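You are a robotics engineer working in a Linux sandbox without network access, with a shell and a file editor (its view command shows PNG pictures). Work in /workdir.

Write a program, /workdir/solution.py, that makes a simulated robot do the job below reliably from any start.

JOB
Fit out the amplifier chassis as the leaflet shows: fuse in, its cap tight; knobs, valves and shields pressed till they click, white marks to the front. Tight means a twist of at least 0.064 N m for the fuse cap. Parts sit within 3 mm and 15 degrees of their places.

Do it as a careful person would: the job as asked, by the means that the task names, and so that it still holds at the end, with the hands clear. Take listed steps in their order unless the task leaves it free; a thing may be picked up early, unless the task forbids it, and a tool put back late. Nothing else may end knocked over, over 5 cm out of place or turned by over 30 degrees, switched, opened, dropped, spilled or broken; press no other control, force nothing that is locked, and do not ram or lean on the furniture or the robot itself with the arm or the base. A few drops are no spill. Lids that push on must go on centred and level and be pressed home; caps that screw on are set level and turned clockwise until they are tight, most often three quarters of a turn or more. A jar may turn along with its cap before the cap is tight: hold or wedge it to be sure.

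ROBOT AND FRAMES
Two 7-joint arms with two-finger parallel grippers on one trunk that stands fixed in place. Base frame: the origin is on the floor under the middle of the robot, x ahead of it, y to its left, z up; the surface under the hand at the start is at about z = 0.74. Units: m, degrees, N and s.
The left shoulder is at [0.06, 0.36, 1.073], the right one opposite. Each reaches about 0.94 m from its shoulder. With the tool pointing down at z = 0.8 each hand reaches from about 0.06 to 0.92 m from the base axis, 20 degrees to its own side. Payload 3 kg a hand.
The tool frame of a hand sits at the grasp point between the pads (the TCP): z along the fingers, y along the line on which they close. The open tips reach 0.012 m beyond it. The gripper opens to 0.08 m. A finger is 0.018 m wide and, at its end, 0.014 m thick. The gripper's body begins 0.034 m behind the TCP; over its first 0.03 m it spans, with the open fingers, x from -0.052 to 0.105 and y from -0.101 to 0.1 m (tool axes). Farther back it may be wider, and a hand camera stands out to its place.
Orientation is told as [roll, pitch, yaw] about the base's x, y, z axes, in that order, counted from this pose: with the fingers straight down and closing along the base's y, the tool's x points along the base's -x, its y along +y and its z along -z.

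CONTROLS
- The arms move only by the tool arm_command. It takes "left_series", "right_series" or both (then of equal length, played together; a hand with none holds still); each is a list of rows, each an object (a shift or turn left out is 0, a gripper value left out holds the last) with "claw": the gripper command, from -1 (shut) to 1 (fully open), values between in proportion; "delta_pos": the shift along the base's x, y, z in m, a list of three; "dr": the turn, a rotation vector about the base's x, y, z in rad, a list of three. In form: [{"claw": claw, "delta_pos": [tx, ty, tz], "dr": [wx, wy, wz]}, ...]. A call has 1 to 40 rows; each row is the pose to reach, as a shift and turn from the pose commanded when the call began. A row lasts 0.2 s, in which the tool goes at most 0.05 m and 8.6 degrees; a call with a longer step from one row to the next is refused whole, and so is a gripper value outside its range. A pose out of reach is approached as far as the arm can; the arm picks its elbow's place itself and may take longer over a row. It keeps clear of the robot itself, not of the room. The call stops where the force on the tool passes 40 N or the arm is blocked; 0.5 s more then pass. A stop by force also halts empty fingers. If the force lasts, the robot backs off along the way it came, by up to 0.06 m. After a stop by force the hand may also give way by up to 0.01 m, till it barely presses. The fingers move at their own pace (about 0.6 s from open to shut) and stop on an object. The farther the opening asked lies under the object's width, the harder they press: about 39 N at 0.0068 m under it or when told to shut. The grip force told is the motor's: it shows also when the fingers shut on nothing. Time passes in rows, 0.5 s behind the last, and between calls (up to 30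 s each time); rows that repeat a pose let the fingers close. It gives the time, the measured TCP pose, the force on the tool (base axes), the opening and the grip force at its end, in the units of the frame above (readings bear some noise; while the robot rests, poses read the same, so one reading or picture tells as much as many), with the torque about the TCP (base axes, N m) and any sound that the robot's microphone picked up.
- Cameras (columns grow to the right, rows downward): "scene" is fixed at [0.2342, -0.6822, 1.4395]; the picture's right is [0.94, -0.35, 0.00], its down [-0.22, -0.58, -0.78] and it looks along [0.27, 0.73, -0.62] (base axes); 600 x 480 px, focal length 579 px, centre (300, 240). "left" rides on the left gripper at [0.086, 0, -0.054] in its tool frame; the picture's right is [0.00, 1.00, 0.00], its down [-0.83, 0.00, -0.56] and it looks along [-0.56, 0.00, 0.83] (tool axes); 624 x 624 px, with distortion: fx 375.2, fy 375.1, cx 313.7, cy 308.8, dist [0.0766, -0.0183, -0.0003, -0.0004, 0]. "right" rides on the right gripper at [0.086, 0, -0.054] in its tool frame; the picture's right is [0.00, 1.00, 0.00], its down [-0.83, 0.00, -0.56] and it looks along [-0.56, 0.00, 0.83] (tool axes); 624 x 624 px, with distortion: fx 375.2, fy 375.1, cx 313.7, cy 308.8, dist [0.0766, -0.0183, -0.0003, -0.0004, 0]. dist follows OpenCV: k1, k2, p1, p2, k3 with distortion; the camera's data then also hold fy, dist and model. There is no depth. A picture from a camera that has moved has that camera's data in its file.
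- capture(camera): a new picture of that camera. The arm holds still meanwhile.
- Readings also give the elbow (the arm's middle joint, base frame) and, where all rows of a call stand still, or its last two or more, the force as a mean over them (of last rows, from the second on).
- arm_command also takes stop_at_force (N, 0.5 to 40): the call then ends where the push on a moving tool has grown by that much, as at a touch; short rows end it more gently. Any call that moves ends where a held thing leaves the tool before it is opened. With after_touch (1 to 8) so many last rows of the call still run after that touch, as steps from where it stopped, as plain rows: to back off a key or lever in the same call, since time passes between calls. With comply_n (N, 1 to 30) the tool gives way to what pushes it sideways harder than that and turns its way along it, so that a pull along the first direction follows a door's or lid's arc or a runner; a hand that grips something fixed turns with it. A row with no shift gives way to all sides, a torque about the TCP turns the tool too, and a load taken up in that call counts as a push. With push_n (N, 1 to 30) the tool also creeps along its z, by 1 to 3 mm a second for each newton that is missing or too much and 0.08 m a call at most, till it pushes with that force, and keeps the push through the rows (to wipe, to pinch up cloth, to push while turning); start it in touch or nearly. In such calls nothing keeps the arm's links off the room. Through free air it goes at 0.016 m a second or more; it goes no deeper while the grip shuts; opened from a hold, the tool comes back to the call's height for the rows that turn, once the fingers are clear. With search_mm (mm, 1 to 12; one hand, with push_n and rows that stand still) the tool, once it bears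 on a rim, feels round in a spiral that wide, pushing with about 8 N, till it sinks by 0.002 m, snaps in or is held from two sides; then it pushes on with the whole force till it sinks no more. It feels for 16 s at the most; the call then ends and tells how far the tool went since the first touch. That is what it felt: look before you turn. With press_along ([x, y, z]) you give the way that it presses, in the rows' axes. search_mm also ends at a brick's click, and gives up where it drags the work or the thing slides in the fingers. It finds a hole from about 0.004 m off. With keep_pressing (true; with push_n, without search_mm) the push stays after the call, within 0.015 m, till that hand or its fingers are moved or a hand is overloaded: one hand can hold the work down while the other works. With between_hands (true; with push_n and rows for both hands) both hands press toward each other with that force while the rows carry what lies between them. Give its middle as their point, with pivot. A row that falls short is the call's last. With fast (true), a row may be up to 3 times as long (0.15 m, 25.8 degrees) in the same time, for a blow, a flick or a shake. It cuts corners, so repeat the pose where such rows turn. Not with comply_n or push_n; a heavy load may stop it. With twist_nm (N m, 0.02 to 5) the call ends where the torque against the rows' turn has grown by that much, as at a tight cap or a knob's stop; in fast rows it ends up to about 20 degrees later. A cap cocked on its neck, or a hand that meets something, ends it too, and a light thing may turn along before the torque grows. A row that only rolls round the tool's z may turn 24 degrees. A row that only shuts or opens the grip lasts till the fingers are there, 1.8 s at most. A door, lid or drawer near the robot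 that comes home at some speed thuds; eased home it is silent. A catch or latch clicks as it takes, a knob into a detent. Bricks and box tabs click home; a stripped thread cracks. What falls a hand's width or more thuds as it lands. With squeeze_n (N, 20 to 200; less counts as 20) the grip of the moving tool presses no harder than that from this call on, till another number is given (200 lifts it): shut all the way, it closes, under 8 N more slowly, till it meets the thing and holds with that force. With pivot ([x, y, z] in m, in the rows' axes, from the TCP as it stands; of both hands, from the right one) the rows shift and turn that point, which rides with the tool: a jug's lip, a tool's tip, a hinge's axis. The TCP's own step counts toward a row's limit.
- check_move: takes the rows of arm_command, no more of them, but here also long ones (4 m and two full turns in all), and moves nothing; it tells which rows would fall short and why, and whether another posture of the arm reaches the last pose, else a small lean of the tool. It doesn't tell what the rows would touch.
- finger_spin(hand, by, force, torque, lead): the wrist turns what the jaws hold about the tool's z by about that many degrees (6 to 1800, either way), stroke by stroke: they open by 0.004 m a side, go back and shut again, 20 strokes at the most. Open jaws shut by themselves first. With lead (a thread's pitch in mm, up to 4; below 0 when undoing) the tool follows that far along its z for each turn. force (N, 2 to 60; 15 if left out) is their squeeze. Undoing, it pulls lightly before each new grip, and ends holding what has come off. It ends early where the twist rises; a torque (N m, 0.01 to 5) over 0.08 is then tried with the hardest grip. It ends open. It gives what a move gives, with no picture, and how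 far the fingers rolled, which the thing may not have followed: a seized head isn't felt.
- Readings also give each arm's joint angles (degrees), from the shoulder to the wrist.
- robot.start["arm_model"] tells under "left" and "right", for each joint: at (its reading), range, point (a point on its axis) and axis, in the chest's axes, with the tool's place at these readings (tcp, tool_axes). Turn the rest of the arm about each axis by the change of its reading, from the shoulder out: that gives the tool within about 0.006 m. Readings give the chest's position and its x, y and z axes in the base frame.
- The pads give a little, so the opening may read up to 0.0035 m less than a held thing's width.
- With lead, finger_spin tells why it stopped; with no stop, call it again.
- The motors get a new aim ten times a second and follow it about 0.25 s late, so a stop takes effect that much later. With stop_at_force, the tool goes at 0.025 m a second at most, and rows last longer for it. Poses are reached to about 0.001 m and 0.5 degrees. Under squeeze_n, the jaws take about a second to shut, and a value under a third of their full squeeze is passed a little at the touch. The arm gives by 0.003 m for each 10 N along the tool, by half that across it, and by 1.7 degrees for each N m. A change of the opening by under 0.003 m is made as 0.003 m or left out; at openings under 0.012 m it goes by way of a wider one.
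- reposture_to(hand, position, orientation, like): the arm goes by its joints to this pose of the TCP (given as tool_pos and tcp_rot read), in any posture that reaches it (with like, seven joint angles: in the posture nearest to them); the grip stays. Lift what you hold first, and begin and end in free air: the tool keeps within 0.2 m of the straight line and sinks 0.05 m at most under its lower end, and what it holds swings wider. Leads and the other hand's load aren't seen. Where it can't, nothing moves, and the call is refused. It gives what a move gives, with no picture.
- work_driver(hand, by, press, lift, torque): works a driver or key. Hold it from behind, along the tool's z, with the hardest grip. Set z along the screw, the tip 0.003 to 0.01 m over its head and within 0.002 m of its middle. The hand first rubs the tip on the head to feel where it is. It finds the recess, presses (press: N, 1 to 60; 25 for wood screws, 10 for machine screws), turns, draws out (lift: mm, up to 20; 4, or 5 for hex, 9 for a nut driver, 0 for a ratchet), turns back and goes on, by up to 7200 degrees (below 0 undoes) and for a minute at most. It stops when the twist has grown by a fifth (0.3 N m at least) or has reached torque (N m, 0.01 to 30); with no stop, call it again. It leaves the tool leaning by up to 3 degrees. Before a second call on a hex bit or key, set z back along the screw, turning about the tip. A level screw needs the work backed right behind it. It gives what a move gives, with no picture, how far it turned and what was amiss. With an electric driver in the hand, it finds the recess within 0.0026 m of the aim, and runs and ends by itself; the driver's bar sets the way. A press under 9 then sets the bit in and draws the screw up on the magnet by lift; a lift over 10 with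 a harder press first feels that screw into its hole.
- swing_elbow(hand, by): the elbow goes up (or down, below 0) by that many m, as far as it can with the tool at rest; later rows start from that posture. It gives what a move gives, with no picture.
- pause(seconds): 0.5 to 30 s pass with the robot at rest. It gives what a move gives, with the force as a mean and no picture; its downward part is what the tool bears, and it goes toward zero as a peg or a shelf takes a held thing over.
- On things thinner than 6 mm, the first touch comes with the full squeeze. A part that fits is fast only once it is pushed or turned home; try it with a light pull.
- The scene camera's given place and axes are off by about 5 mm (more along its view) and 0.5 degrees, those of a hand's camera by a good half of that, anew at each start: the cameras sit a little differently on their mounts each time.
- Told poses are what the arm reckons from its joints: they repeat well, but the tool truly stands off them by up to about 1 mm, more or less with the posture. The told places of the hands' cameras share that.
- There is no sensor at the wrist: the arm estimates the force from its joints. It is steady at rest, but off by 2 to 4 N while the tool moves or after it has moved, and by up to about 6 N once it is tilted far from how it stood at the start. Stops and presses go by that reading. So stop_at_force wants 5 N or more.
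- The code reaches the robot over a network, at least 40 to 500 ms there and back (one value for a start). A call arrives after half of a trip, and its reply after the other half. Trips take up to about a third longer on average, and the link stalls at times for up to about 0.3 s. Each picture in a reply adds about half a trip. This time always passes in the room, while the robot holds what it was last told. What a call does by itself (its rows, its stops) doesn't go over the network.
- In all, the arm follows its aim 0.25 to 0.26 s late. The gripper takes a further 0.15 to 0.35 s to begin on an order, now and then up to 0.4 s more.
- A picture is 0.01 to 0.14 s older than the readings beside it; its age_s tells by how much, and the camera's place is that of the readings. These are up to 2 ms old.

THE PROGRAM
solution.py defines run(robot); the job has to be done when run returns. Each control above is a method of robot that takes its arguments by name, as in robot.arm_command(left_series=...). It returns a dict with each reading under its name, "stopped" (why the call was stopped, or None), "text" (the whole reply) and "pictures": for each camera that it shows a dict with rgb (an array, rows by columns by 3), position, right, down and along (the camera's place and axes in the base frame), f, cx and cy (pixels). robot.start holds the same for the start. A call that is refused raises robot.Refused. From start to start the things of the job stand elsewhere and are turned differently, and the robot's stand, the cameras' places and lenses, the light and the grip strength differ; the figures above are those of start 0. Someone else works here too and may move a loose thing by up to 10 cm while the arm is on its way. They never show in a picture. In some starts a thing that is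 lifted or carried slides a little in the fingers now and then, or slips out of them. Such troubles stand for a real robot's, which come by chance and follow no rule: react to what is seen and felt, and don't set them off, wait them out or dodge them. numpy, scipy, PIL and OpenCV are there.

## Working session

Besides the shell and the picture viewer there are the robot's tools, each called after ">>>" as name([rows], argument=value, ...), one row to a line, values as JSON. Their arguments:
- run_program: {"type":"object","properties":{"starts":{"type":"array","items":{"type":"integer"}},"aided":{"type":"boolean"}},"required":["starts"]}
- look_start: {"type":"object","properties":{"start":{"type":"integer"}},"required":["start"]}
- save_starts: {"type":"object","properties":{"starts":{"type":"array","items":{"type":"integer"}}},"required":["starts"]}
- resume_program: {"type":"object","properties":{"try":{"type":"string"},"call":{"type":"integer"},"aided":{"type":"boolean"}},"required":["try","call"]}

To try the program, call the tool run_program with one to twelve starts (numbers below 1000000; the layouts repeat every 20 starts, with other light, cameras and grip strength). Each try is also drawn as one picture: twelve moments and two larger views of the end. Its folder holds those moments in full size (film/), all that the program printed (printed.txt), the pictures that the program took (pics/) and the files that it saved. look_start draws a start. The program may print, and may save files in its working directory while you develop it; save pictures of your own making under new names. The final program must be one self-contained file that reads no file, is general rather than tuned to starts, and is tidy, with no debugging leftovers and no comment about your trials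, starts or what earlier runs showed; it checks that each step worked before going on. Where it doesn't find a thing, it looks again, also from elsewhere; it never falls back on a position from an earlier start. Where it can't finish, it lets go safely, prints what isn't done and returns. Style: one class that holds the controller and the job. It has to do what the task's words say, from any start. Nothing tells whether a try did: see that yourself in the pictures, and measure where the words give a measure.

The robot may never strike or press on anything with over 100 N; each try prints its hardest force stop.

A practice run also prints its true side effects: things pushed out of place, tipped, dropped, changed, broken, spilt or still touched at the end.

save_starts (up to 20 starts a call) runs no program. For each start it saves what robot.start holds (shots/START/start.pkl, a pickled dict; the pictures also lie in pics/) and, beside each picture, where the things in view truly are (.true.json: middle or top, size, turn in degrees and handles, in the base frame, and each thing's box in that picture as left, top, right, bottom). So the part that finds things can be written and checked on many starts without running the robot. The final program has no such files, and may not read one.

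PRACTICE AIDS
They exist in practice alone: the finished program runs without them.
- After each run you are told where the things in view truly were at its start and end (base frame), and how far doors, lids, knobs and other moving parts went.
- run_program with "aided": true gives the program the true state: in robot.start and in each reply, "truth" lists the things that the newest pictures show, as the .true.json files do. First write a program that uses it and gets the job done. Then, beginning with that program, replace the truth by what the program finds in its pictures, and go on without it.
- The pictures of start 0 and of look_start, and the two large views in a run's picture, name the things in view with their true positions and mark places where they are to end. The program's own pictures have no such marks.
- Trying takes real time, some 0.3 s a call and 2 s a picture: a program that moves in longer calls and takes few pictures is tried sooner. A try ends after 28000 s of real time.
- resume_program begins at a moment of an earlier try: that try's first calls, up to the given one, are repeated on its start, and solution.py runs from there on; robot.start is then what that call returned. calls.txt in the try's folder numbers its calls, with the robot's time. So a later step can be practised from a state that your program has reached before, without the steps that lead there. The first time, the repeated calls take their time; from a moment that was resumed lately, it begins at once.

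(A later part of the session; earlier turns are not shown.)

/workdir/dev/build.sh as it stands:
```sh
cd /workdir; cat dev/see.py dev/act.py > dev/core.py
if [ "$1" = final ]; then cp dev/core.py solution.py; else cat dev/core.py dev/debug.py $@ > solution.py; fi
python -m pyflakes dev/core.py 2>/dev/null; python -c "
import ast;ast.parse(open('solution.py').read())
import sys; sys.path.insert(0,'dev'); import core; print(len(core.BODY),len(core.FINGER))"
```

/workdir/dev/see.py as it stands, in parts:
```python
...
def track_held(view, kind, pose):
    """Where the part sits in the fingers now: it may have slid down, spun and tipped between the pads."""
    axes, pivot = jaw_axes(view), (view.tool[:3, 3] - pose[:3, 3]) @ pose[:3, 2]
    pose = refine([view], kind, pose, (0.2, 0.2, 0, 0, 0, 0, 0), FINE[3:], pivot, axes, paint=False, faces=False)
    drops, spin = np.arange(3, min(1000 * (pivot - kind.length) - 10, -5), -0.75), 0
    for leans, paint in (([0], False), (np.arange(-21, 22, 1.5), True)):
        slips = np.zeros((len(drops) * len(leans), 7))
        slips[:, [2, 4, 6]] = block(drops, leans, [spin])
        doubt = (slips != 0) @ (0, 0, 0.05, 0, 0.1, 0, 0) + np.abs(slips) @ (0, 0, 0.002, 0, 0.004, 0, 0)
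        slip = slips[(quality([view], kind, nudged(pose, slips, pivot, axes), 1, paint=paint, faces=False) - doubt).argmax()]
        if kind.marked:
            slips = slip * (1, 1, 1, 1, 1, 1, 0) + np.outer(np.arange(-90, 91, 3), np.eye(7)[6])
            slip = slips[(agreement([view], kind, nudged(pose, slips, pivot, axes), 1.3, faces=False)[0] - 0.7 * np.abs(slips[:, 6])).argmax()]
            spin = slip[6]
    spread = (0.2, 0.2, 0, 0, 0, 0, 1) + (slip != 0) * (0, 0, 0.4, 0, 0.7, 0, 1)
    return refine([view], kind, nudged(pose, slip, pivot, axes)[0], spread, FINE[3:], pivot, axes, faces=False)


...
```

```bash
cd /workdir; sed -n 360,720p dev/act.py
```

```text
            found = detect(masked(views, covered), self.missing(), views[0].ground, self.bench, anywhere)
            for part in found:
                observe(views, part, 1)
            self.loose += found

    def search(self, name):
        """The next loose part of this kind; looks again, also from elsewhere, if one is missing."""
        for stands in ([{}], [dict(x=-0.26, ys=(0.36, 0.12), pitch=20), dict(x=0.0, ys=(0.36, 0.12), pitch=25)]):
            if name in self.missing():
                self.take_stock([view for hand in SHOULDERS for stand in stands for view in self.survey(hand, **stand)])
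        parts = [part for part in self.loose if part.name == name]
        return max(parts, key=lambda part: (part.pose[2, 3] > PLATE - 0.005, attitude(part.pose) == "standing", -part.pose[0, 3]), default=None)

    # Planning

    def trouble(self, hand, poses, opening, maps):
        """The hardship of each pose; infinite near those that the hand has failed to reach."""
        cost = hardship(hand, poses, opening, maps)
        for other, pose in self.barred:
            cost[(other == hand) & (np.abs(poses - pose) < (0.01, 0.01, 0.01, 1, 8, 15)).all(1)] = np.inf
        return cost

    def stations(self, part):
        """Free level spots on the board and the chassis to set a part down on."""
        solids = self.obstacles(part)
        spots = carry(self.bench, block(np.arange(-0.165, 0.09, 0.005), np.arange(-0.33, 0.33, 0.005), [0]))
        spots[:, 2] = level(relief(solids), spots)
        around = level(relief(solids, 0.001), spots[:, None] + lathe([(r, 0) for r in (0.008, 0.016, part.kind.radius + 0.008)]))
        spots = spots[(np.ptp(around, axis=1) < 0.001) & (np.abs(spots[:, 2:] - (BOARD, PLATE)).min(1) < 0.001)]
        cramped = level(relief(solids, 0.045), spots) > spots[:, 2] + 0.055
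        spots, chosen = spots[np.argsort(cramped + np.linalg.norm((spots - self.seat((-0.16, 0), 0))[:, :2], axis=1))], []
        while len(spots) and len(chosen) < 12:
            chosen.append(spots[0])
            spots = spots[np.linalg.norm(spots - spots[0], axis=1) > 0.06]
        return np.array(chosen)

    def transfers(self, part, way, maps, place=None):
        """The ways to take the part and put it into its seat at this place, or else down on a station, standing or lying; the easiest first."""
        kind, found = part.kind, []
        feet = [self.seat(place, kind.release)] if place else self.stations(part) + (way == "lying") * kind.radius * UP
        choices = grasp_choices(part, (0, -5, -10, -20, -30, 15) if place else np.arange(-50, 56, 5))
        takes, risks = grasps(part, choices, maps[0])
        grips = [gripped(tool, part.pose) for tool in matrix(takes)]
        pitches = np.array([lean(grip) - (way == "lying") * np.copysign(90, lean(grip)) for grip in grips])
        usable = np.flatnonzero((np.abs(pitches) < 58) & np.isfinite(risks))
        for hand in SHOULDERS:
            costs = risks[usable] + self.trouble(hand, takes[usable], kind.width + 0.014, maps)
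            ranks = np.argsort(costs + np.abs(pitches[usable]) / 15)[:min(np.isfinite(costs).sum(), 200 if place else 12)]
            for cost, k in zip(costs[ranks], usable[ranks]):
                grip, yaws = grips[k], YAWS if place else YAWS[::2]
                if place and kind.marked:
                    yaws = mark_yaw(grip, self.front()) + np.array([-360, 0, 360])
                    cost += 8 * np.clip(0.6 - grip[0, 0], 0, 0.25)  # the camera is to see the mark
                for foot in feet:
                    puts = placing(grip, foot, pitches[k], yaws) if place else resting(kind, grip, foot, pitches[k], yaws, maps[0])
                    totals = cost + self.trouble(hand, puts, kind.width + 0.008, maps) + np.abs(puts[:, 5] - takes[k, 5]) / (60 if place and not kind.marked else 360)
                    found += [Item(cost=total, part=part, hand=hand, choice=choices[k], take=takes[k], put=put, grip=grip, way=way, final=bool(place))
                              for total, put in zip(totals, puts) if total < np.inf]
        return sorted(found, key=lambda transfer: transfer.cost)

    def first_transfer(self, part, place, maps, stops):
        """The easiest transfer that leads to the seat by way of so many stops on the bench; an inverted part gets one more."""
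        if not stops:
            return next(iter(self.transfers(part, "standing", maps, place)), None) if attitude(part.pose) == "standing" else None
        for way in ("standing", "lying")[:stops]:
            tried = []
            for transfer in self.transfers(part, way, maps):
                pose = matrix(transfer.put) @ transfer.grip
                turn = pose[:3, 2 if way == "lying" else 0] * (way == "lying" or part.kind.marked)
                alike = [spot for spot, other in tried if np.linalg.norm(turn - other) < 0.5]
                if len(tried) < 16 and len(alike) < (3 if turn.any() else 10) and all(np.linalg.norm(pose[:3, 3] - spot) > 0.03 for spot in alike):
                    tried.append((pose[:3, 3], turn))
                    if self.first_transfer(Item(name=part.name, kind=part.kind, pose=pose), place, maps, stops - (attitude(part.pose) != "inverted")):
                        return transfer
        return None

    def moves(self, part, *absent):
        """The transfers that put the part elsewhere on the bench, were these other parts not there."""
        return self.transfers(part, "standing" if attitude(part.pose) == "standing" else "lying", self.maps(part, *absent))

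    def clearing(self, part):
        """The easiest transfer that takes a loose neighbour out of the hand's way to this part."""
        near = sorted((other for other in self.loose if other is not part and gap(part, other) < 0.11), key=lambda other: gap(part, other))
        for group in (group for count in (1, 2, 3) for group in combinations(near, count)):
            if self.moves(part, *group):
                for transfer in (transfer for other in group for transfer in self.moves(other)):
                    if gap(part, Item(kind=transfer.part.kind, pose=matrix(transfer.put) @ transfer.grip)) > 0.11:
                        return transfer
        return None

    def plan(self, part, place):
        """The next transfer on the part's way to its seat, checked against the arm's reach."""
        maps, stops = self.maps(part), 0
        for hand in SHOULDERS:
            self.unwind(hand)
        while stops < 4 and len(self.barred) < 40:
            transfer = self.first_transfer(part, place, maps, stops) if stops < 3 else self.clearing(part)
            if not transfer:
                stops += 1
                continue
            hand, way = transfer.hand, [transfer.take + 0.1 * RISE, transfer.take, transfer.take + 0.1 * RISE, transfer.put + 0.07 * RISE, transfer.put]
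            if self.reachable(hand, way):
                return transfer
            self.barred.append((hand, transfer.put if self.reachable(hand, way[:2]) else transfer.take))
        return None

    def stance(self, hand, point, reach, opening, span, part):
        """The easiest pose with the tool's axis on this point, this far beyond the TCP, that leaves room for so many steps clockwise."""
        maps, options = self.maps(part), []
        for pitch in (0, -5, -10, -20, -30):
            poses = placing(upright(reach * UP), point, pitch, YAWS)
            costs = np.convolve(hardship(hand, poses, opening, maps) + np.abs(YAWS - self.aim[hand][5]) / 180, np.ones(span + 1), "valid")
            options += zip(costs, poses[span:])
        cost, pose = min(options, key=lambda option: option[0])
        return pose - self.offset if cost < np.inf else None

    # Handling

    def approach(self, part, transfer):
        """Goes down over the part under the camera's eye, and tells whether it rests as planned."""
        hand, kind, planned, views = transfer.hand, part.kind, part.pose, []
        for height, slack in ((0.10, 0.012), (0.035, 0.004)):
            before = middle(kind, part.pose)
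            pose = transfer.take + height * RISE + np.r_[before - middle(kind, planned), 0, 0, 0]
            if not (self.move(hand, pose) if views else self.travel(hand, pose, kind.width + 0.014)):
                self.barred.append((hand, transfer.take))
                return False
            views.append(self.picture(hand, part))
            if observe(views[-1:], part, 250 * slack) < LIKELY or np.linalg.norm(middle(kind, part.pose) - before) > slack:
                self.miss(part)
                return False
        observe(views, part, 1)
        turn = (part.pose[:3, :3] * planned[:3, :3]).sum(0)[0 if kind.marked and attitude(planned) == "standing" else 2]
        return np.linalg.norm(middle(kind, part.pose) - middle(kind, planned)) < 0.005 and turn > 0.99

    def take(self, part, transfer):
        """Grips the part, and measures how it sits in the fingers and how these sit before the camera."""
        hand, kind, prone = transfer.hand, part.kind, attitude(part.pose) == "lying"
        choices = grasp_choices(part, transfer.choice[:1])
        choice = choices[np.abs((choices - transfer.choice) * (1, 1, 1000)).sum(1).argmin()]
        pose = grasps(part, choice[None], self.maps(part)[0])[0][0]
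        pose[2] = min(pose[2], transfer.take[2] + 0.002) - prone * max(0.006 - kind.radius, 0)
        pose -= self.offset
        self.move(hand, pose + 0.03 * RISE, pose, step=0.01, stop_at_force=10)
        if np.linalg.norm((self.measured(hand) - pose)[:3]) > 0.003:
            self.barred.append((hand, transfer.take))
            self.rise(hand)
            return False
        self.hold(hand, opening=0.0)
        self.held, self.grip = part, gripped(matrix(self.measured(hand) + self.offset), part.pose)
        if not max(kind.width - 0.004, kind.width / 2) < self.width(hand) < 2 * kind.radius + 0.004:
            self.barred.append((hand, transfer.take))
            self.let_go(hand)
            self.miss(part)
            return False
        view = self.picture(hand, part)
        pivot = (view.tool[:3, 3] - part.pose[:3, 3]) @ part.pose[:3, 2]
        pose = refine([view], kind, view.tool @ self.grip, (0.7, 0.7, 0.3 * prone, 0, prone, 0, 3), FINE, pivot, jaw_axes(view), faces=False)
        self.grip = gripped(view.tool, pose)
        self.grips_seen[hand] += 1
        self.lens[hand][0] -= (carry(pose, [pivot * UP])[0] - view.tool[:3, 3]) @ view.tool[:3, 1] / self.grips_seen[hand]
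        return True

    def let_go(self, hand):
        """Opens the fingers and lifts them clear; a part that has left them before is struck off the list."""
        part = self.held
        if self.holding(hand):
            part.pose = matrix(self.measured(hand) + self.offset) @ self.grip
        else:
            self.forget(part)
        self.hold(hand, opening=max(self.width(hand), part.kind.width) + 0.008)
        self.held = self.grip = None
        self.rise(hand)

    def check_grip(self, hand):
        """Looks at the held part, which may have slipped in the fingers; returns the picture, or None if the part is gone."""
        if not self.holding(hand):
            return None
        view = self.picture(hand, self.held)
        self.grip = gripped(view.tool, track_held(view, self.held.kind, view.tool @ self.grip))
        return view

    def foot_height(self, hand):
        return (matrix(self.measured(hand) + self.offset) @ self.grip)[2, 3]

    def set_down(self, hand, put, way):
        """Puts the held part down on the bench, till it touches."""
        part, foot = self.held, (matrix(put) @ self.grip)[:3, 3]
        if self.travel(hand, put + 0.02 * RISE) and self.check_grip(hand) and way == "standing":
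            foot[2] = level(relief(self.fixed()), foot)
            put = placing(self.grip, foot, lean(self.grip), [put[5]])[0] - self.offset
        if self.holding(hand) and self.move(hand, put + 0.012 * RISE):
            for force in (6, 7, 9):  # the force reading is rough, so a touch counts only near the bench
                if self.measured(hand)[2] > put[2] + 0.003:
                    self.move(hand, put - 0.002 * RISE, step=0.002, stop_at_force=force)
        self.let_go(hand)
        if way == "standing":
            part.pose = upright(np.r_[part.pose[:2, 3], foot[2]], heading(part.pose[:3, 0]))

    def lay_aside(self, hand):
        """Stands the held part on the handiest free spot."""
        kind, maps = self.held.kind, self.maps()
        puts = np.vstack([resting(kind, self.grip, foot, lean(self.grip), YAWS, maps[0]) for foot in self.stations(self.held)])
        costs = self.trouble(hand, puts, kind.width + 0.008, maps) + np.abs(puts[:, 5] - self.aim[hand][5]) / 180
        self.set_down(hand, puts[costs.argmin()], "standing")

    def lined_up(self, place, yaw):
        """The pose in which the held part stands in its seat, its mark to the front if the hand has room for that; None if it has none."""
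        kind, tops = self.held.kind, relief(self.obstacles(), 0.001)
        yaws = [yaw + wrap(mark_yaw(self.grip, self.front()) - yaw) * kind.marked, yaw]
        poses = placing(self.grip, self.seat(place, kind.release), lean(self.grip), yaws)
        return next(iter(poses[clearance(poses, np.vstack([BODY, fingers(kind.width + 0.008)]), tops) > 0] - self.offset), None)

    def enter(self, hand, place, yaw):
        """Lines the held part up over its seat and feels it in, as far as it goes without force."""
        kind = self.held.kind
        hover = (level(relief(self.obstacles()), self.seat(place, 0)) + 0.014 - kind.release) * RISE
        for looks in range(4):
            pose = self.lined_up(place, yaw)
            if pose is None:
                return False
            if looks == 3 or looks and np.linalg.norm((pose + hover - self.aim[hand]) / (0.0015, 0.0015, 0.003, 2, 2, 6)) < 1:
                break
            view = (self.move if looks else self.travel)(hand, pose + hover) and self.check_grip(hand)
            if not view:
                return False
            if not self.locate(hand, view) and not looks:
                self.relocate(hand)
                pose = self.lined_up(place, yaw)
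                if pose is None or not self.travel(hand, pose + hover):
                    return False
        self.clicked = False
        self.move(hand, pose + hover, pose, step=0.002, stop_at_force=6)
        for options in (dict(rows=5, push_n=14 if self.held.name == "small valve" else 8), dict(rows=3, push_n=10, search_mm=5)):
            if self.holding(hand) and self.foot_height(hand) > kind.rim - 0.003:
                self.hold(hand, press_along=[0, 0, -1], **options)
        entered = self.holding(hand) and self.foot_height(hand) < kind.rim - 0.003
        if not entered:
            self.rise(hand, 0.02)
        return entered

    def seated(self, hand, part, place, height, least=LIKELY):
        """Looks whether the released part stands on its place, its foot no higher than this, with its mark to the front."""
        kind, ahead = part.kind, heading(-self.front())
        if kind.marked and abs(wrap(self.aim[hand][5] - ahead)) > 45 or np.linalg.norm((self.aim[hand][:3] - self.seat(place, 0))[:2]) > 0.03:
            view = self.look(hand, self.seat(place, height + kind.length + 0.115) + 0.11 * self.front(), 0, ahead, part)
        else:
            view = self.picture(hand, part)
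        self.locate(hand, view)
        poses = np.array([upright(self.seat(place, z), heading(part.pose[:3, 0])) for z in np.arange(kind.home - 0.001, kind.rim + 0.004, 0.001)])
        pose = refine([view], kind, poses[quality([view], kind, poses, paint=False).argmax()], (0.3, 0.3, 0.5, 0.3, 0.3, 0, 0), FINE, paint=False, faces=False)
        if kind.marked:
            pose = refine([view], kind, find_mark([view], kind, pose, 0.3), (0.3, 0.3, 0.3, 0.3, 0.3, 0, 3), FINE[3:], faces=False)
        part.pose = upright(self.seat(place, pose[2, 3]), heading(pose[:3, 0]))
        if quality([view], kind, part.pose[None])[0] < least:
            return False
        self.loose = [other for other in self.loose if other is not part] + [part]
        return pose[2, 3] < height + 0.0023 and abs(wrap(heading(pose[:3, 0]) - heading(self.front()))) * kind.marked < 9

    def press(self, hand, part, place):
        """Pushes on the part's top with the shut fingertips till it clicks."""
        pose = self.stance(hand, self.seat(place, part.kind.release + part.kind.length), 0.013, 0.0, 0, part)
        if pose is None:
            return False
        for force in (28, 36):
            if not self.clicked and self.travel(hand, pose + 0.018 * RISE, opening=0.0) and self.move(hand, pose + 0.004 * RISE):
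                self.move(hand, pose - 0.022 * RISE, step=0.0012, stop_at_force=force)
                self.rise(hand, 0.02)
        part.pose = upright(self.seat(place, part.kind.home if self.clicked else part.kind.release), heading(part.pose[:3, 0]))
        return self.clicked

    def twist(self, hand, start, turn, opening):
        """Turns the cap clockwise in one stroke; tells the twist that it bore at the end, which falls away as the fingers open."""
        if not self.move(hand, start, step=0.02):
            return 0.0
        self.hold(hand, opening=0.0)
        self.move(hand, start - (0, 0, turn / 60000, 0, 0, turn))
        borne = self.state[hand + "_wrist_torque"][2]
        self.hold(hand, opening=opening)
        return borne - self.state[hand + "_wrist_torque"][2]

    def tighten(self, hand, part, place):
        """Screws the cap down its thread, then turns on until it has withstood three strokes with more than the twist asked for."""
        kind, withstood = part.kind, 0
        opening = kind.width + 0.009
        start = self.stance(hand, self.seat(place, kind.home + kind.grip), 0, opening, 6, part)
        if start is None or not self.travel(hand, start + 0.03 * RISE, opening):
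            return False
        for _ in range(round(6 * (kind.release - kind.home) / LEAD)):
            self.twist(hand, start, 60, opening)
        for turn in (60, 5, 45, 30) * 5:
            if withstood < 3:
                withstood += self.twist(hand, start, turn, opening) > TIGHT
        self.rise(hand)
        return withstood == 3 and self.seated(hand, part, place, kind.home)

    def carry_over(self, transfer, place):
        """Does one transfer, and tells whether it has left the part in its seat."""
        hand, part = transfer.hand, transfer.part
        if not (self.approach(part, transfer) and self.take(part, transfer)):
            return False
        if not transfer.final:
            self.set_down(hand, transfer.put, transfer.way)
            return False
        entered = any(self.holding(hand) and self.enter(hand, place, transfer.put[5]) for _ in range(3))
        if self.holding(hand) and not entered:
            self.lay_aside(hand)
            return False
        self.let_go(hand)
        return entered and part.name == "shield" or self.seated(hand, part, place, part.kind.release, LIKELY if entered else SURE)

    def fit(self, name, place):
        """Brings a part of this kind to its place and makes it fast; after a mishap it starts over from where the part is."""
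        self.mirages, self.barred = [], []
        for _ in range(14):
            part = self.search(name)
            if not part:
                break
            transfer = self.plan(part, place)
            if not transfer:
                self.miss(part)
            elif self.carry_over(transfer, place) and (name in ("fuse", "fuse cap") or self.press(transfer.hand, part, place)):
                fast = name != "fuse cap" or any(self.tighten(transfer.hand, part, place) for _ in range(3))
                self.forget(part)
                self.fitted.append(part)
                return fast
        return False

    def empty_hands(self):
        for hand in SHOULDERS:
            if self.held and self.opening[hand] == 0 and self.holding(hand):
                self.lay_aside(hand)
        self.held = None

    def inspect(self):
        """Lifts the hands clear, and names the fitted parts that a last look doesn't show on their places."""
        views, unseen = [self.look("left", self.seat((-0.17, 0), 1.12), 0)], []
        self.locate("left", views[0])
        outermost = {place: part for (_, place), part in zip(STEPS, self.fitted)}
        for part in outermost.values():
            if quality(views, part.kind, part.pose[None], hidden=SURE)[0] < LIKELY:
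                unseen.append(part.name)
            views = masked(views, [solid(part)])
        return unseen

    def run(self):
        steps = list(STEPS)
        try:
            if self.get_bearings():
                while steps and self.fit(*steps[0]):
                    del steps[0]
        except self.robot.Refused as refusal:
            print("The robot refused a move:", refusal)
        self.empty_hands()
        undone = self.inspect() + [name for name, _ in steps]
        print("Not fitted: " + ", ".join(undone) if undone else "All parts are fitted.")


def run(robot):
    Fitter(robot).run()
```

```bash
cd /workdir; cp dev/see.py dev/see_037.py; cp dev/act.py dev/act_037.py
sed -i 's/np.arange(-21, 22, 1.5), True/np.arange(-6, 7, 1.5), True/' dev/see.py; grep -n "np.arange(-6, 7" dev/see.py; sh dev/build.sh; cat dev/debug.py | head -140
```

```text
464:    for leans, paint in (([0], False), (np.arange(-6, 7, 1.5), True)):
1125 168


# ---- development add-on
import pickle, time, functools
np.set_printoptions(precision=2, suppress=True, linewidth=170)
LOG = open("log.txt", "w", buffering=1)
SUMMARY = []
_print = print
def print(*a): _print(*a, file=LOG)
NAMES={'black pointer knob':'black knob','red pointer knob':'red knob','long fuse':'fuse','fuse cap':'fuse cap','small valve':'small valve','valve shield':'shield','rectifier valve':'rectifier','power valve':'power valve'}
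def pp(pose): return f"[{' '.join(f'{1000*v:.1f}' for v in pose[:3])} | {' '.join(f'{v:.1f}' for v in pose[3:])}]"
def describe(self, part, pose=None):
    pose = part.pose if pose is None else pose
    c = middle(part.kind, pose); rel = (np.linalg.inv(self.chassis) @ np.r_[c, 1])[:3] * 1000
    tilt = np.degrees(np.arccos(np.clip(pose[2, 2], -1, 1)))
    s = f"{part.name} rel {np.round(rel, 1)} tilt {tilt:.1f} mark {heading(pose[:3, 0 if tilt < 45 else 2]):.0f}"
    T = [t for t in getattr(self, "truth", []) if NAMES.get(t["name"]) == part.name]
    if T:
        t = min(T, key=lambda t: np.linalg.norm(c - t["centre"])); s += f" | err {np.round((c - t['centre']) * 1000, 1)} true tilt {t['tilt']} mark {wrap(t['yaw'] - 90):.0f}"
    return s
def patch(name):
    def deco(f):
        old = getattr(Fitter, name)
        setattr(Fitter, name, lambda self, *a, **k: f(self, functools.partial(old, self), *a, **k))
    return deco
@patch("send")
def _(self, old, hand, poses, opening=None, **o):
    r = old(hand, poses, opening, **o); st = self.state
    extra = [l for l in st["text"].split("\n") if not l.startswith(("left_", "right_", "chest", "time_s", "left joints", "right joints"))]
    print(f"    t={st['time_s']:.1f} {hand[0]} n{len(poses)} {pp(poses[-1])} err {pp(self.measured(hand) - poses[-1])} F {st[hand + '_wrist_force']} Tz {st[hand + '_wrist_torque'][2]} w {st[hand + '_gripper_width']}", opening if opening is not None else "", o or "", extra or "", "" if r else "NOT")
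    if st.get("truth"): self.truth = st["truth"]
    if "heard" in st["text"] and "snap" not in st["text"]: SUMMARY.append(f"t={st['time_s']:.0f} {[l for l in extra if 'heard' in l]}")
    return r
@patch("picture")
def _(self, old, hand, subject=None):
    cap = self.robot.capture
    class Spy:
        def capture(_, camera):
            r = cap(camera=camera); self.last = r
            if r.get("truth"): self.truth = r["truth"]
            return r
    robot, self.robot = self.robot, Spy()
    try: view = old(hand, subject)
    finally: self.robot = robot
    self.shots = getattr(self, "shots", -1) + 1; self.view = view
    pic = dict(self.last["pictures"][hand]); pic["rgb"] = cv2.imencode(".png", pic["rgb"])[1] if SAVE else None
    pickle.dump(dict(pic=pic, hand=hand, w=view.opening, lens=self.lens[hand], chassis=self.chassis, bench=self.bench, truth=self.last.get("truth"), grip=self.grip,
                     held=self.held and self.held.name, loose=[(p.name, p.pose) for p in self.loose], fitted=[(p.name, p.pose) for p in self.fitted]), open(f"v{self.shots:03d}.pkl", "wb"))
    print(f"    picture {self.shots} offset {self.offset[:3] * 1000}")
    return view
_observe = observe
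def observe(views, part, spread):
    q = _observe(views, part, spread); print(f"   observe x{len(views)} q {q:.2f}", describe(ME, part)); return q
_track = track_held
def track_held(view, kind, pose):
    new = _track(view, kind, pose); q = quality([view], kind, new[None], paint=False, faces=False)[0]
    a, b = gripped(view.tool, pose), gripped(view.tool, new)
    d = (b - a)[:3, 3] * 1000; sp = wrap(mark_yaw(b, np.eye(3)[0]) - mark_yaw(a, np.eye(3)[0])) * kind.marked
    print(f"   track q {q:.2f} foot shift {d} lean {lean(a):.1f}->{lean(b):.1f} spin {sp:.1f}", describe(ME, ME.held, new))
    if np.abs(d).max() > 1.5 or abs(sp) > 5: SUMMARY.append(f"t={ME.state['time_s']:.0f} slid {ME.held.name} {np.round(d, 1)} lean {lean(b) - lean(a):.0f} spin {sp:.0f}")
    return new
_calibrate = calibrate
def calibrate(views, frame, lens, trust, reach):
    r = _calibrate(views, frame, lens, trust, reach)
    print(f"   ticks {r[2]} shift {(r[0] - frame)[:2, 3] * 1000} yaw {heading(r[0][:3, 0]):.2f}", "" if trust else r[1] * 1000); return r
@patch("plan")
def _(self, old, part, place):
    t0 = time.time(); r = old(part, place)
    print(f"  plan {time.time() - t0:.1f}s", describe(self, part), r and f"{r.hand} cost {r.cost:.1f} {r.way} final {r.final} {pp(r.take)} -> {pp(r.put)}")
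    self.tries += 1
    return r
@patch("reachable")
def _(self, old, hand, goals):
    r = old(hand, goals)
    if not r: print("   unreachable", hand, pp(goals[1]), pp(goals[-1]))
    return r
@patch("take_stock")
def _(self, old, views):
    t0 = time.time(); old(views); print(f"  stock {time.time() - t0:.0f}s: {len(self.loose)} loose"); SUMMARY.append(f"t={self.state['time_s']:.0f} stock {len(self.loose)}+{len(self.fitted)}")
@patch("fit")
def _(self, old, name, place):
    print("==", name, place); self.tries = 0; r = old(name, place)
    if not r or self.tries > 1: SUMMARY.append(f"t={self.state['time_s']:.0f} {name} {place} {'ok' if r else 'FAILED'} after {self.tries} plans")
    return r
@patch("seated")
def _(self, old, hand, part, place, height, *a):
    r = old(hand, part, place, height, *a)
    print(f"   seated {r} q {quality([self.view], part.kind, part.pose[None])[0]:.2f} dz {1000 * (part.pose[2, 3] - height):.1f}", describe(self, part))
    if not r: SUMMARY.append(f"t={self.state['time_s']:.0f} not seated {part.name}")
    return r
@patch("take")
def _(self, old, part, transfer):
    l0 = self.lens[transfer.hand][0]; r = old(part, transfer)
    if r: print(f"   took lens {1000 * (self.lens[transfer.hand][0] - l0):.2f} lean {lean(self.grip):.1f}", describe(self, part, self.view.tool @ self.grip))
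    else: SUMMARY.append(f"t={self.state['time_s']:.0f} take failed {part.name}")
    return r
@patch("enter")
def _(self, old, hand, place, yaw):
    r = old(hand, place, yaw); t = self.state["text"]
    print(f"   entered {r} foot {1000 * self.foot_height(hand):.1f}")
    SEARCHES.append(self.held.name[:2] + ("s" if "first touch" in t else "") + ("" if r else "!"))
    return r
@patch("press")
def _(self, old, hand, part, place):
    r = old(hand, part, place)
    if not r: SUMMARY.append(f"t={self.state['time_s']:.0f} no click {part.name}")
    return r
@patch("twist")
def _(self, old, hand, start, turn, opening):
    r = old(hand, start, turn, opening); print(f"   twist {turn}: {r:.2f}")
    TW.append(r)
    if len(TW) > 12: SEARCHES.append(f"{r:.2f}"[1:])
    return r
@patch("unwind")
def _(self, old, hand):
    j = self.state[hand + "_joint angles"]; r = old(hand)
    if r or max(abs(j[0]), abs(j[2])) > 100: print("   unwound", r, hand, j, self.state[hand + "_joint angles"], pp(self.measured(hand))); SEARCHES.append("U" if r else "U!")
    return r
@patch("inspect")
def _(self, old):
    r = old(); views = [self.view]; qs = []
    for part in {place: part for (_, place), part in zip(STEPS, self.fitted)}.values():
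        qs.append(quality(views, part.kind, part.pose[None], hidden=SURE)[0]); views = masked(views, [solid(part)])
    print("   inspect", np.array(qs), r); SUMMARY.append(f"inspect min {min(qs, default=0):.2f} {r or ''}")
    return r
for _name in ("relocate", "lay_aside"):
    patch(_name)(lambda self, old, hand, n=_name: SUMMARY.append(f"t={self.state['time_s']:.0f} {n}") or old(hand))
SEARCHES = []; TW = []; QUIET = ['stock']
SAVE = True
def run(robot):
    global ME
    ME = Fitter(robot); t0 = time.time()
    try: ME.run()
    finally:
        _print("; ".join(s for s in SUMMARY if not any(w in s for w in QUIET))[:900]); _print(" ".join(SEARCHES)[:120] * (len(QUIET) < 2), f"| fitted {len(ME.fitted)} sim {ME.state['time_s']:.0f}s real {time.time() - t0:.0f}s")
```

>>> run_program(starts=[264,265,266,267,268,269], aided=true)

```text
start 264: the program ran to its end; ended at 793 s after 506 calls; force stops 0; side effects: none; picture: runs/038_start264/film.png
truly, at the start (base frame, m): long fuse middle [0.515, -0.385, 0.765], turned -90.0 degrees; black pointer knob middle [0.5, 0.01, 0.757], turned -90.0 degrees; black pointer knob middle [0.5, -0.16, 0.757], turned -55.0 degrees; black pointer knob middle [0.5, -0.047, 0.757], turned -120.0 degrees; red pointer knob middle [0.5, -0.104, 0.757], turned -80.0 degrees; small valve middle [0.51, 0.145, 0.779], turned -90.0 degrees; valve shield middle [0.51, 0.22, 0.779], turned -90.0 degrees; small valve middle [0.57, 0.145, 0.779], turned -120.0 degrees; valve shield middle [0.57, 0.22, 0.779], turned -90.0 degrees; small valve middle [0.63, 0.145, 0.779], turned -75.0 degrees; valve shield middle [0.63, 0.22, 0.779], turned -90.0 degrees; power valve middle [0.655, -0.308, 0.8], turned -70.0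 degrees; power valve middle [0.585, -0.308, 0.8], turned -90.0 degrees; rectifier valve middle [0.515, -0.308, 0.792], turned -125.0 degrees; fuse cap middle [0.497, -0.229, 0.761], turned 34.0 degrees; amplifier chassis middle [0.64, -0.08, 0.806], turned -90.0 degrees
truly, at the end (base frame, m): black pointer knob middle [0.585, 0.03, 0.813], turned -89.0 degrees; black pointer knob middle [0.585, -0.08, 0.813], turned -89.0 degrees; black pointer knob middle [0.585, -0.025, 0.813], turned -89.0 degrees; red pointer knob middle [0.585, -0.135, 0.813], turned -90.0 degrees; small valve middle [0.634, -0.08, 0.83], turned -90.0 degrees; valve shield middle [0.634, -0.08, 0.832], turned -90.0 degrees; small valve middle [0.634, -0.025, 0.83], turned -90.0 degrees; valve shield middle [0.634, -0.025, 0.832], turned -91.0 degrees; small valve middle [0.634, 0.03, 0.83], turned -89.0 degrees; valve shield middle [0.634, 0.03, 0.832], turned -90.0 degrees; power valve middle [0.688, -0.022, 0.853], turned -90.0 degrees; power valve middle [0.591, -0.279, 0.793], turned -122.0 degrees; rectifier valve middle [0.688, -0.132, 0.845], turned -93.0 degrees; fuse cap middle [0.634, -0.155, 0.825], turned 35.0 degrees; amplifier chassis middle [0.64, -0.08, 0.806], turned -90.0 degrees; brown parts board middle [0.6, -0.08, 0.752], turned -90.0 degrees
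t=558 not seated power valve; t=608 power valve (0.048, 0.058) ok after 2 plans; t=660 take failed power valve; t=686 take failed power valve; t=785 power valve (0.048, 0.003) FAILED after 14 plans; inspect min 0.63 
bl bl bls re fu fu .32 .30 .40 sm sm sm shs shs sh re po! po U | fitted 14 sim 793s real 920s

start 265: the program ran to its end; ended at 643 s after 372 calls; force stops 0; side effects: none; picture: runs/038_start265/film.png
truly, at the start (base frame, m): long fuse middle [0.365, -0.285, 0.765], turned -90.0 degrees; black pointer knob middle [0.35, 0.11, 0.757], turned -90.0 degrees; black pointer knob middle [0.35, -0.06, 0.757], turned -55.0 degrees; black pointer knob middle [0.332, 0.067, 0.757], turned 128.0 degrees; red pointer knob middle [0.35, -0.004, 0.757], turned -80.0 degrees; small valve middle [0.36, 0.245, 0.779], turned -90.0 degrees; valve shield middle [0.36, 0.32, 0.779], turned -90.0 degrees; small valve middle [0.42, 0.245, 0.779], turned -120.0 degrees; valve shield middle [0.42, 0.32, 0.779], turned -90.0 degrees; small valve middle [0.48, 0.245, 0.779], turned -75.0 degrees; valve shield middle [0.48, 0.32, 0.779], turned -90.0 degrees; power valve middle [0.505, -0.208, 0.8], turned -70.0 degrees; power valve middle [0.435, -0.208, 0.8], turned -90.0 degrees; rectifier valve middle [0.365, -0.208, 0.792], turned -125.0 degrees; fuse cap middle [0.33, -0.136, 0.761], turned 65.0 degrees; amplifier chassis middle [0.49, 0.02, 0.806], turned -90.0 degrees
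truly, at the end (base frame, m): black pointer knob middle [0.435, 0.02, 0.813], turned -90.0 degrees; black pointer knob middle [0.435, 0.075, 0.813], turned -90.0 degrees; black pointer knob middle [0.435, 0.13, 0.813], turned -90.0 degrees; red pointer knob middle [0.435, -0.035, 0.813], turned -90.0 degrees; small valve middle [0.484, 0.02, 0.83], turned -90.0 degrees; valve shield middle [0.484, 0.02, 0.832], turned -90.0 degrees; small valve middle [0.484, 0.075, 0.83], turned -90.0 degrees; valve shield middle [0.484, 0.075, 0.832], turned -86.0 degrees; small valve middle [0.484, 0.13, 0.83], turned -91.0 degrees; valve shield middle [0.484, 0.13, 0.832], turned -90.0 degrees; power valve middle [0.538, 0.023, 0.853], turned -90.0 degrees; power valve middle [0.538, 0.078, 0.853], turned -90.0 degrees; rectifier valve middle [0.538, -0.032, 0.845], turned -97.0 degrees; fuse cap middle [0.484, -0.055, 0.825], turned 65.0 degrees; amplifier chassis middle [0.49, 0.02, 0.806], turned -90.0 degrees; brown parts board middle [0.45, 0.02, 0.752], turned -90.0 degrees
t=386 slid small valve [-0. -0.  0.] lean -0 spin 5; inspect min 0.59 
bl bl bl re fu fu .49 .25 .22 sm sm sm sh shs sh re po po | fitted 15 sim 643s real 769s

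start 266: the program ran to its end; ended at 802 s after 428 calls; force stops 0; side effects: none; picture: runs/038_start266/film.png
truly, at the start (base frame, m): black pointer knob middle [0.45, 0.11, 0.757], turned -90.0 degrees; black pointer knob middle [0.465, -0.053, 0.757], turned 55.0 degrees; black pointer knob middle [0.45, 0.053, 0.757], turned -120.0 degrees; red pointer knob middle [0.45, -0.004, 0.757], turned -80.0 degrees; small valve middle [0.46, 0.245, 0.779], turned -90.0 degrees; valve shield middle [0.46, 0.32, 0.779], turned -90.0 degrees; small valve middle [0.52, 0.245, 0.779], turned -120.0 degrees; valve shield middle [0.52, 0.32, 0.779], turned -90.0 degrees; small valve middle [0.58, 0.245, 0.779], turned -75.0 degrees; valve shield middle [0.601, 0.325, 0.764], turned 27.0 degrees; power valve middle [0.605, -0.208, 0.8], turned -70.0 degrees; power valve middle [0.535, -0.208, 0.8], turned -90.0 degrees; rectifier valve middle [0.465, -0.208, 0.792], turned -125.0 degrees; fuse cap middle [0.579, -0.355, 0.75], turned 15.0 degrees; amplifier chassis middle [0.59, 0.02, 0.806], turned -90.0 degrees; brown parts board middle [0.55, 0.02, 0.752], turned -90.0 degrees
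truly, at the end (base frame, m): black pointer knob middle [0.535, 0.13, 0.813], turned -89.0 degrees; black pointer knob middle [0.535, 0.02, 0.813], turned -89.0 degrees; black pointer knob middle [0.535, 0.075, 0.813], turned -90.0 degrees; red pointer knob middle [0.535, -0.035, 0.813], turned -88.0 degrees; small valve middle [0.584, 0.02, 0.83], turned -92.0 degrees; valve shield middle [0.584, 0.02, 0.832], turned -90.0 degrees; small valve middle [0.584, 0.075, 0.83], turned -90.0 degrees; valve shield middle [0.584, 0.075, 0.832], turned -90.0 degrees; small valve middle [0.584, 0.13, 0.83], turned -91.0 degrees; valve shield middle [0.584, 0.13, 0.832], turned -136.0 degrees; power valve middle [0.638, 0.023, 0.853], turned -89.0 degrees; power valve middle [0.638, 0.078, 0.853], turned -89.0 degrees; rectifier valve middle [0.638, -0.032, 0.845], turned -88.0 degrees; fuse cap middle [0.584, -0.055, 0.825], turned 68.0 degrees; amplifier chassis middle [0.59, 0.02, 0.806], turned -90.0 degrees; brown parts board middle [0.55, 0.02, 0.752], turned -90.0 degrees
t=451 fuse cap (-0.006, -0.075) ok after 2 plans; t=464 slid small valve [0.3 0.  0. ] lean -0 spin 11; t=694 shield (-0.006, 0.11) ok after 3 plans; inspect min 0.56 
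bls bls bl res U fu U fu .38 .06 .06 .32 .31 sm sm sm sh shs U sh re po po | fitted 15 sim 801s real 957s

start 267: the program ran to its end; ended at 563 s after 321 calls; force stops 0; side effects: none; picture: runs/038_start267/film.png
truly, at the start (base frame, m): long fuse middle [0.515, -0.335, 0.765], turned -90.0 degrees; black pointer knob middle [0.5, 0.06, 0.757], turned -90.0 degrees; black pointer knob middle [0.5, -0.11, 0.757], turned -55.0 degrees; black pointer knob middle [0.5, 0.003, 0.757], turned -120.0 degrees; red pointer knob middle [0.5, -0.054, 0.757], turned -80.0 degrees; small valve middle [0.51, 0.195, 0.779], turned -90.0 degrees; valve shield middle [0.51, 0.27, 0.779], turned -90.0 degrees; small valve middle [0.57, 0.195, 0.779], turned -120.0 degrees; valve shield middle [0.57, 0.27, 0.779], turned -90.0 degrees; small valve middle [0.63, 0.195, 0.779], turned -75.0 degrees; valve shield middle [0.63, 0.27, 0.779], turned -90.0 degrees; power valve middle [0.655, -0.258, 0.8], turned -70.0 degrees; power valve middle [0.585, -0.258, 0.8], turned -90.0 degrees; rectifier valve middle [0.515, -0.258, 0.792], turned -125.0 degrees; fuse cap middle [0.494, -0.41, 0.75], turned -13.0 degrees; amplifier chassis middle [0.64, -0.03, 0.806], turned -90.0 degrees
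truly, at the end (base frame, m): long fuse middle [0.635, -0.105, 0.817], turned -106.0 degrees; black pointer knob middle [0.585, 0.025, 0.813], turned -90.0 degrees; black pointer knob middle [0.585, 0.08, 0.813], turned -90.0 degrees; black pointer knob middle [0.585, -0.03, 0.813], turned -91.0 degrees; red pointer knob middle [0.585, -0.085, 0.813], turned -90.0 degrees; small valve middle [0.51, 0.195, 0.779], turned -90.0 degrees; small valve middle [0.57, 0.195, 0.779], turned -120.0 degrees; valve shield middle [0.57, 0.27, 0.779], turned -90.0 degrees; small valve middle [0.63, 0.195, 0.779], turned -75.0 degrees; valve shield middle [0.63, 0.27, 0.779], turned -90.0 degrees; power valve middle [0.655, -0.258, 0.8], turned -70.0 degrees; power valve middle [0.585, -0.258, 0.8], turned -90.0 degrees; rectifier valve middle [0.515, -0.258, 0.792], turned -125.0 degrees; fuse cap middle [0.654, -0.105, 0.811], turned -1.0 degrees; amplifier chassis middle [0.64, -0.03, 0.806], turned -90.0 degrees; brown parts board middle [0.6, -0.03, 0.752], turned -90.0 degrees
t=227 not seated fuse cap; t=561 fuse cap (-0.006, -0.075) FAILED after 14 plans; inspect min 0.80 
bl bl bls res fus fus U | fitted 5 sim 563s real 695s

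start 268: the program ran to its end; ended at 712 s after 407 calls; force stops 0; side effects: none; picture: runs/038_start268/film.png
truly, at the start (base frame, m): long fuse middle [0.515, -0.235, 0.765], turned -90.0 degrees; black pointer knob middle [0.5, 0.16, 0.757], turned -90.0 degrees; black pointer knob middle [0.5, -0.01, 0.757], turned -55.0 degrees; black pointer knob middle [0.511, 0.122, 0.757], turned -39.0 degrees; red pointer knob middle [0.5, 0.046, 0.757], turned -80.0 degrees; small valve middle [0.51, 0.295, 0.779], turned -90.0 degrees; valve shield middle [0.522, 0.355, 0.764], turned -26.0 degrees; small valve middle [0.57, 0.295, 0.779], turned -120.0 degrees; valve shield middle [0.57, 0.37, 0.779], turned -90.0 degrees; small valve middle [0.63, 0.295, 0.779], turned -75.0 degrees; valve shield middle [0.63, 0.37, 0.779], turned -90.0 degrees; power valve middle [0.655, -0.158, 0.8], turned -70.0 degrees; power valve middle [0.585, -0.158, 0.8], turned -90.0 degrees; rectifier valve middle [0.515, -0.158, 0.792], turned -125.0 degrees; fuse cap middle [0.462, -0.243, 0.761], turned 128.0 degrees; amplifier chassis middle [0.64, 0.07, 0.806], turned -90.0 degrees
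truly, at the end (base frame, m): black pointer knob middle [0.585, 0.125, 0.813], turned -91.0 degrees; black pointer knob middle [0.585, 0.18, 0.813], turned -90.0 degrees; black pointer knob middle [0.585, 0.07, 0.813], turned -90.0 degrees; red pointer knob middle [0.585, 0.015, 0.813], turned -90.0 degrees; small valve middle [0.634, 0.07, 0.83], turned -90.0 degrees; valve shield middle [0.634, 0.18, 0.832], turned -135.0 degrees; small valve middle [0.634, 0.125, 0.83], turned -92.0 degrees; valve shield middle [0.634, 0.07, 0.832], turned -102.0 degrees; small valve middle [0.634, 0.18, 0.83], turned -91.0 degrees; valve shield middle [0.634, 0.125, 0.832], turned -90.0 degrees; power valve middle [0.688, 0.073, 0.853], turned -90.0 degrees; power valve middle [0.688, 0.128, 0.853], turned -90.0 degrees; rectifier valve middle [0.688, 0.018, 0.845], turned -88.0 degrees; fuse cap middle [0.634, -0.005, 0.825], turned 129.0 degrees; amplifier chassis middle [0.64, 0.07, 0.806], turned -90.0 degrees; brown parts board middle [0.6, 0.07, 0.752], turned -90.0 degrees
t=602 shield (-0.006, 0.11) ok after 4 plans; inspect min 0.67 
bl bl bl re fu fu .16 .37 .24 sm sm sm sh sh U sh re po U po | fitted 15 sim 712s real 864s

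start 269: the program ran to its end; ended at 635 s after 398 calls; force stops 0; side effects: none; picture: runs/038_start269/film.png
truly, at the start (base frame, m): long fuse middle [0.615, -0.335, 0.765], turned -90.0 degrees; black pointer knob middle [0.6, 0.06, 0.757], turned -90.0 degrees; black pointer knob middle [0.585, -0.109, 0.757], turned 43.0 degrees; black pointer knob middle [0.6, 0.003, 0.757], turned -120.0 degrees; red pointer knob middle [0.585, -0.063, 0.757], turned -26.0 degrees; small valve middle [0.61, 0.195, 0.779], turned -90.0 degrees; valve shield middle [0.592, 0.273, 0.764], turned 37.0 degrees; small valve middle [0.67, 0.195, 0.779], turned -120.0 degrees; valve shield middle [0.67, 0.27, 0.779], turned -90.0 degrees; small valve middle [0.73, 0.195, 0.779], turned -75.0 degrees; valve shield middle [0.73, 0.27, 0.779], turned -90.0 degrees; power valve middle [0.755, -0.258, 0.8], turned -70.0 degrees; power valve middle [0.685, -0.258, 0.8], turned -90.0 degrees; rectifier valve middle [0.615, -0.258, 0.792], turned -125.0 degrees; fuse cap middle [0.592, -0.37, 0.761], turned 80.0 degrees; amplifier chassis middle [0.74, -0.03, 0.806], turned -90.0 degrees
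truly, at the end (base frame, m): black pointer knob middle [0.685, 0.025, 0.813], turned -90.0 degrees; black pointer knob middle [0.685, 0.08, 0.813], turned -92.0 degrees; black pointer knob middle [0.685, -0.03, 0.813], turned -89.0 degrees; red pointer knob middle [0.685, -0.085, 0.813], turned -92.0 degrees; small valve middle [0.734, -0.03, 0.83], turned -90.0 degrees; valve shield middle [0.734, 0.08, 0.832], turned -148.0 degrees; small valve middle [0.734, 0.025, 0.83], turned -91.0 degrees; valve shield middle [0.734, -0.03, 0.832], turned -90.0 degrees; small valve middle [0.734, 0.08, 0.83], turned -92.0 degrees; valve shield middle [0.734, 0.025, 0.832], turned -90.0 degrees; power valve middle [0.788, -0.027, 0.853], turned -90.0 degrees; power valve middle [0.788, 0.028, 0.853], turned -88.0 degrees; rectifier valve middle [0.788, -0.082, 0.845], turned -88.0 degrees; fuse cap middle [0.734, -0.105, 0.825], turned 50.0 degrees; amplifier chassis middle [0.74, -0.03, 0.806], turned -90.0 degrees; brown parts board middle [0.7, -0.03, 0.752], turned -90.0 degrees
t=78 slid black knob [ 0.  0. -0.] lean 0 spin -22; t=540 shield (-0.006, 0.11) ok after 3 plans; inspect min 0.62 
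bl bl bl re fu fu .09 .11 .02 .31 0.03 .18 sm sm sm sh sh sh re po po | fitted 15 sim 634s real 800s
```

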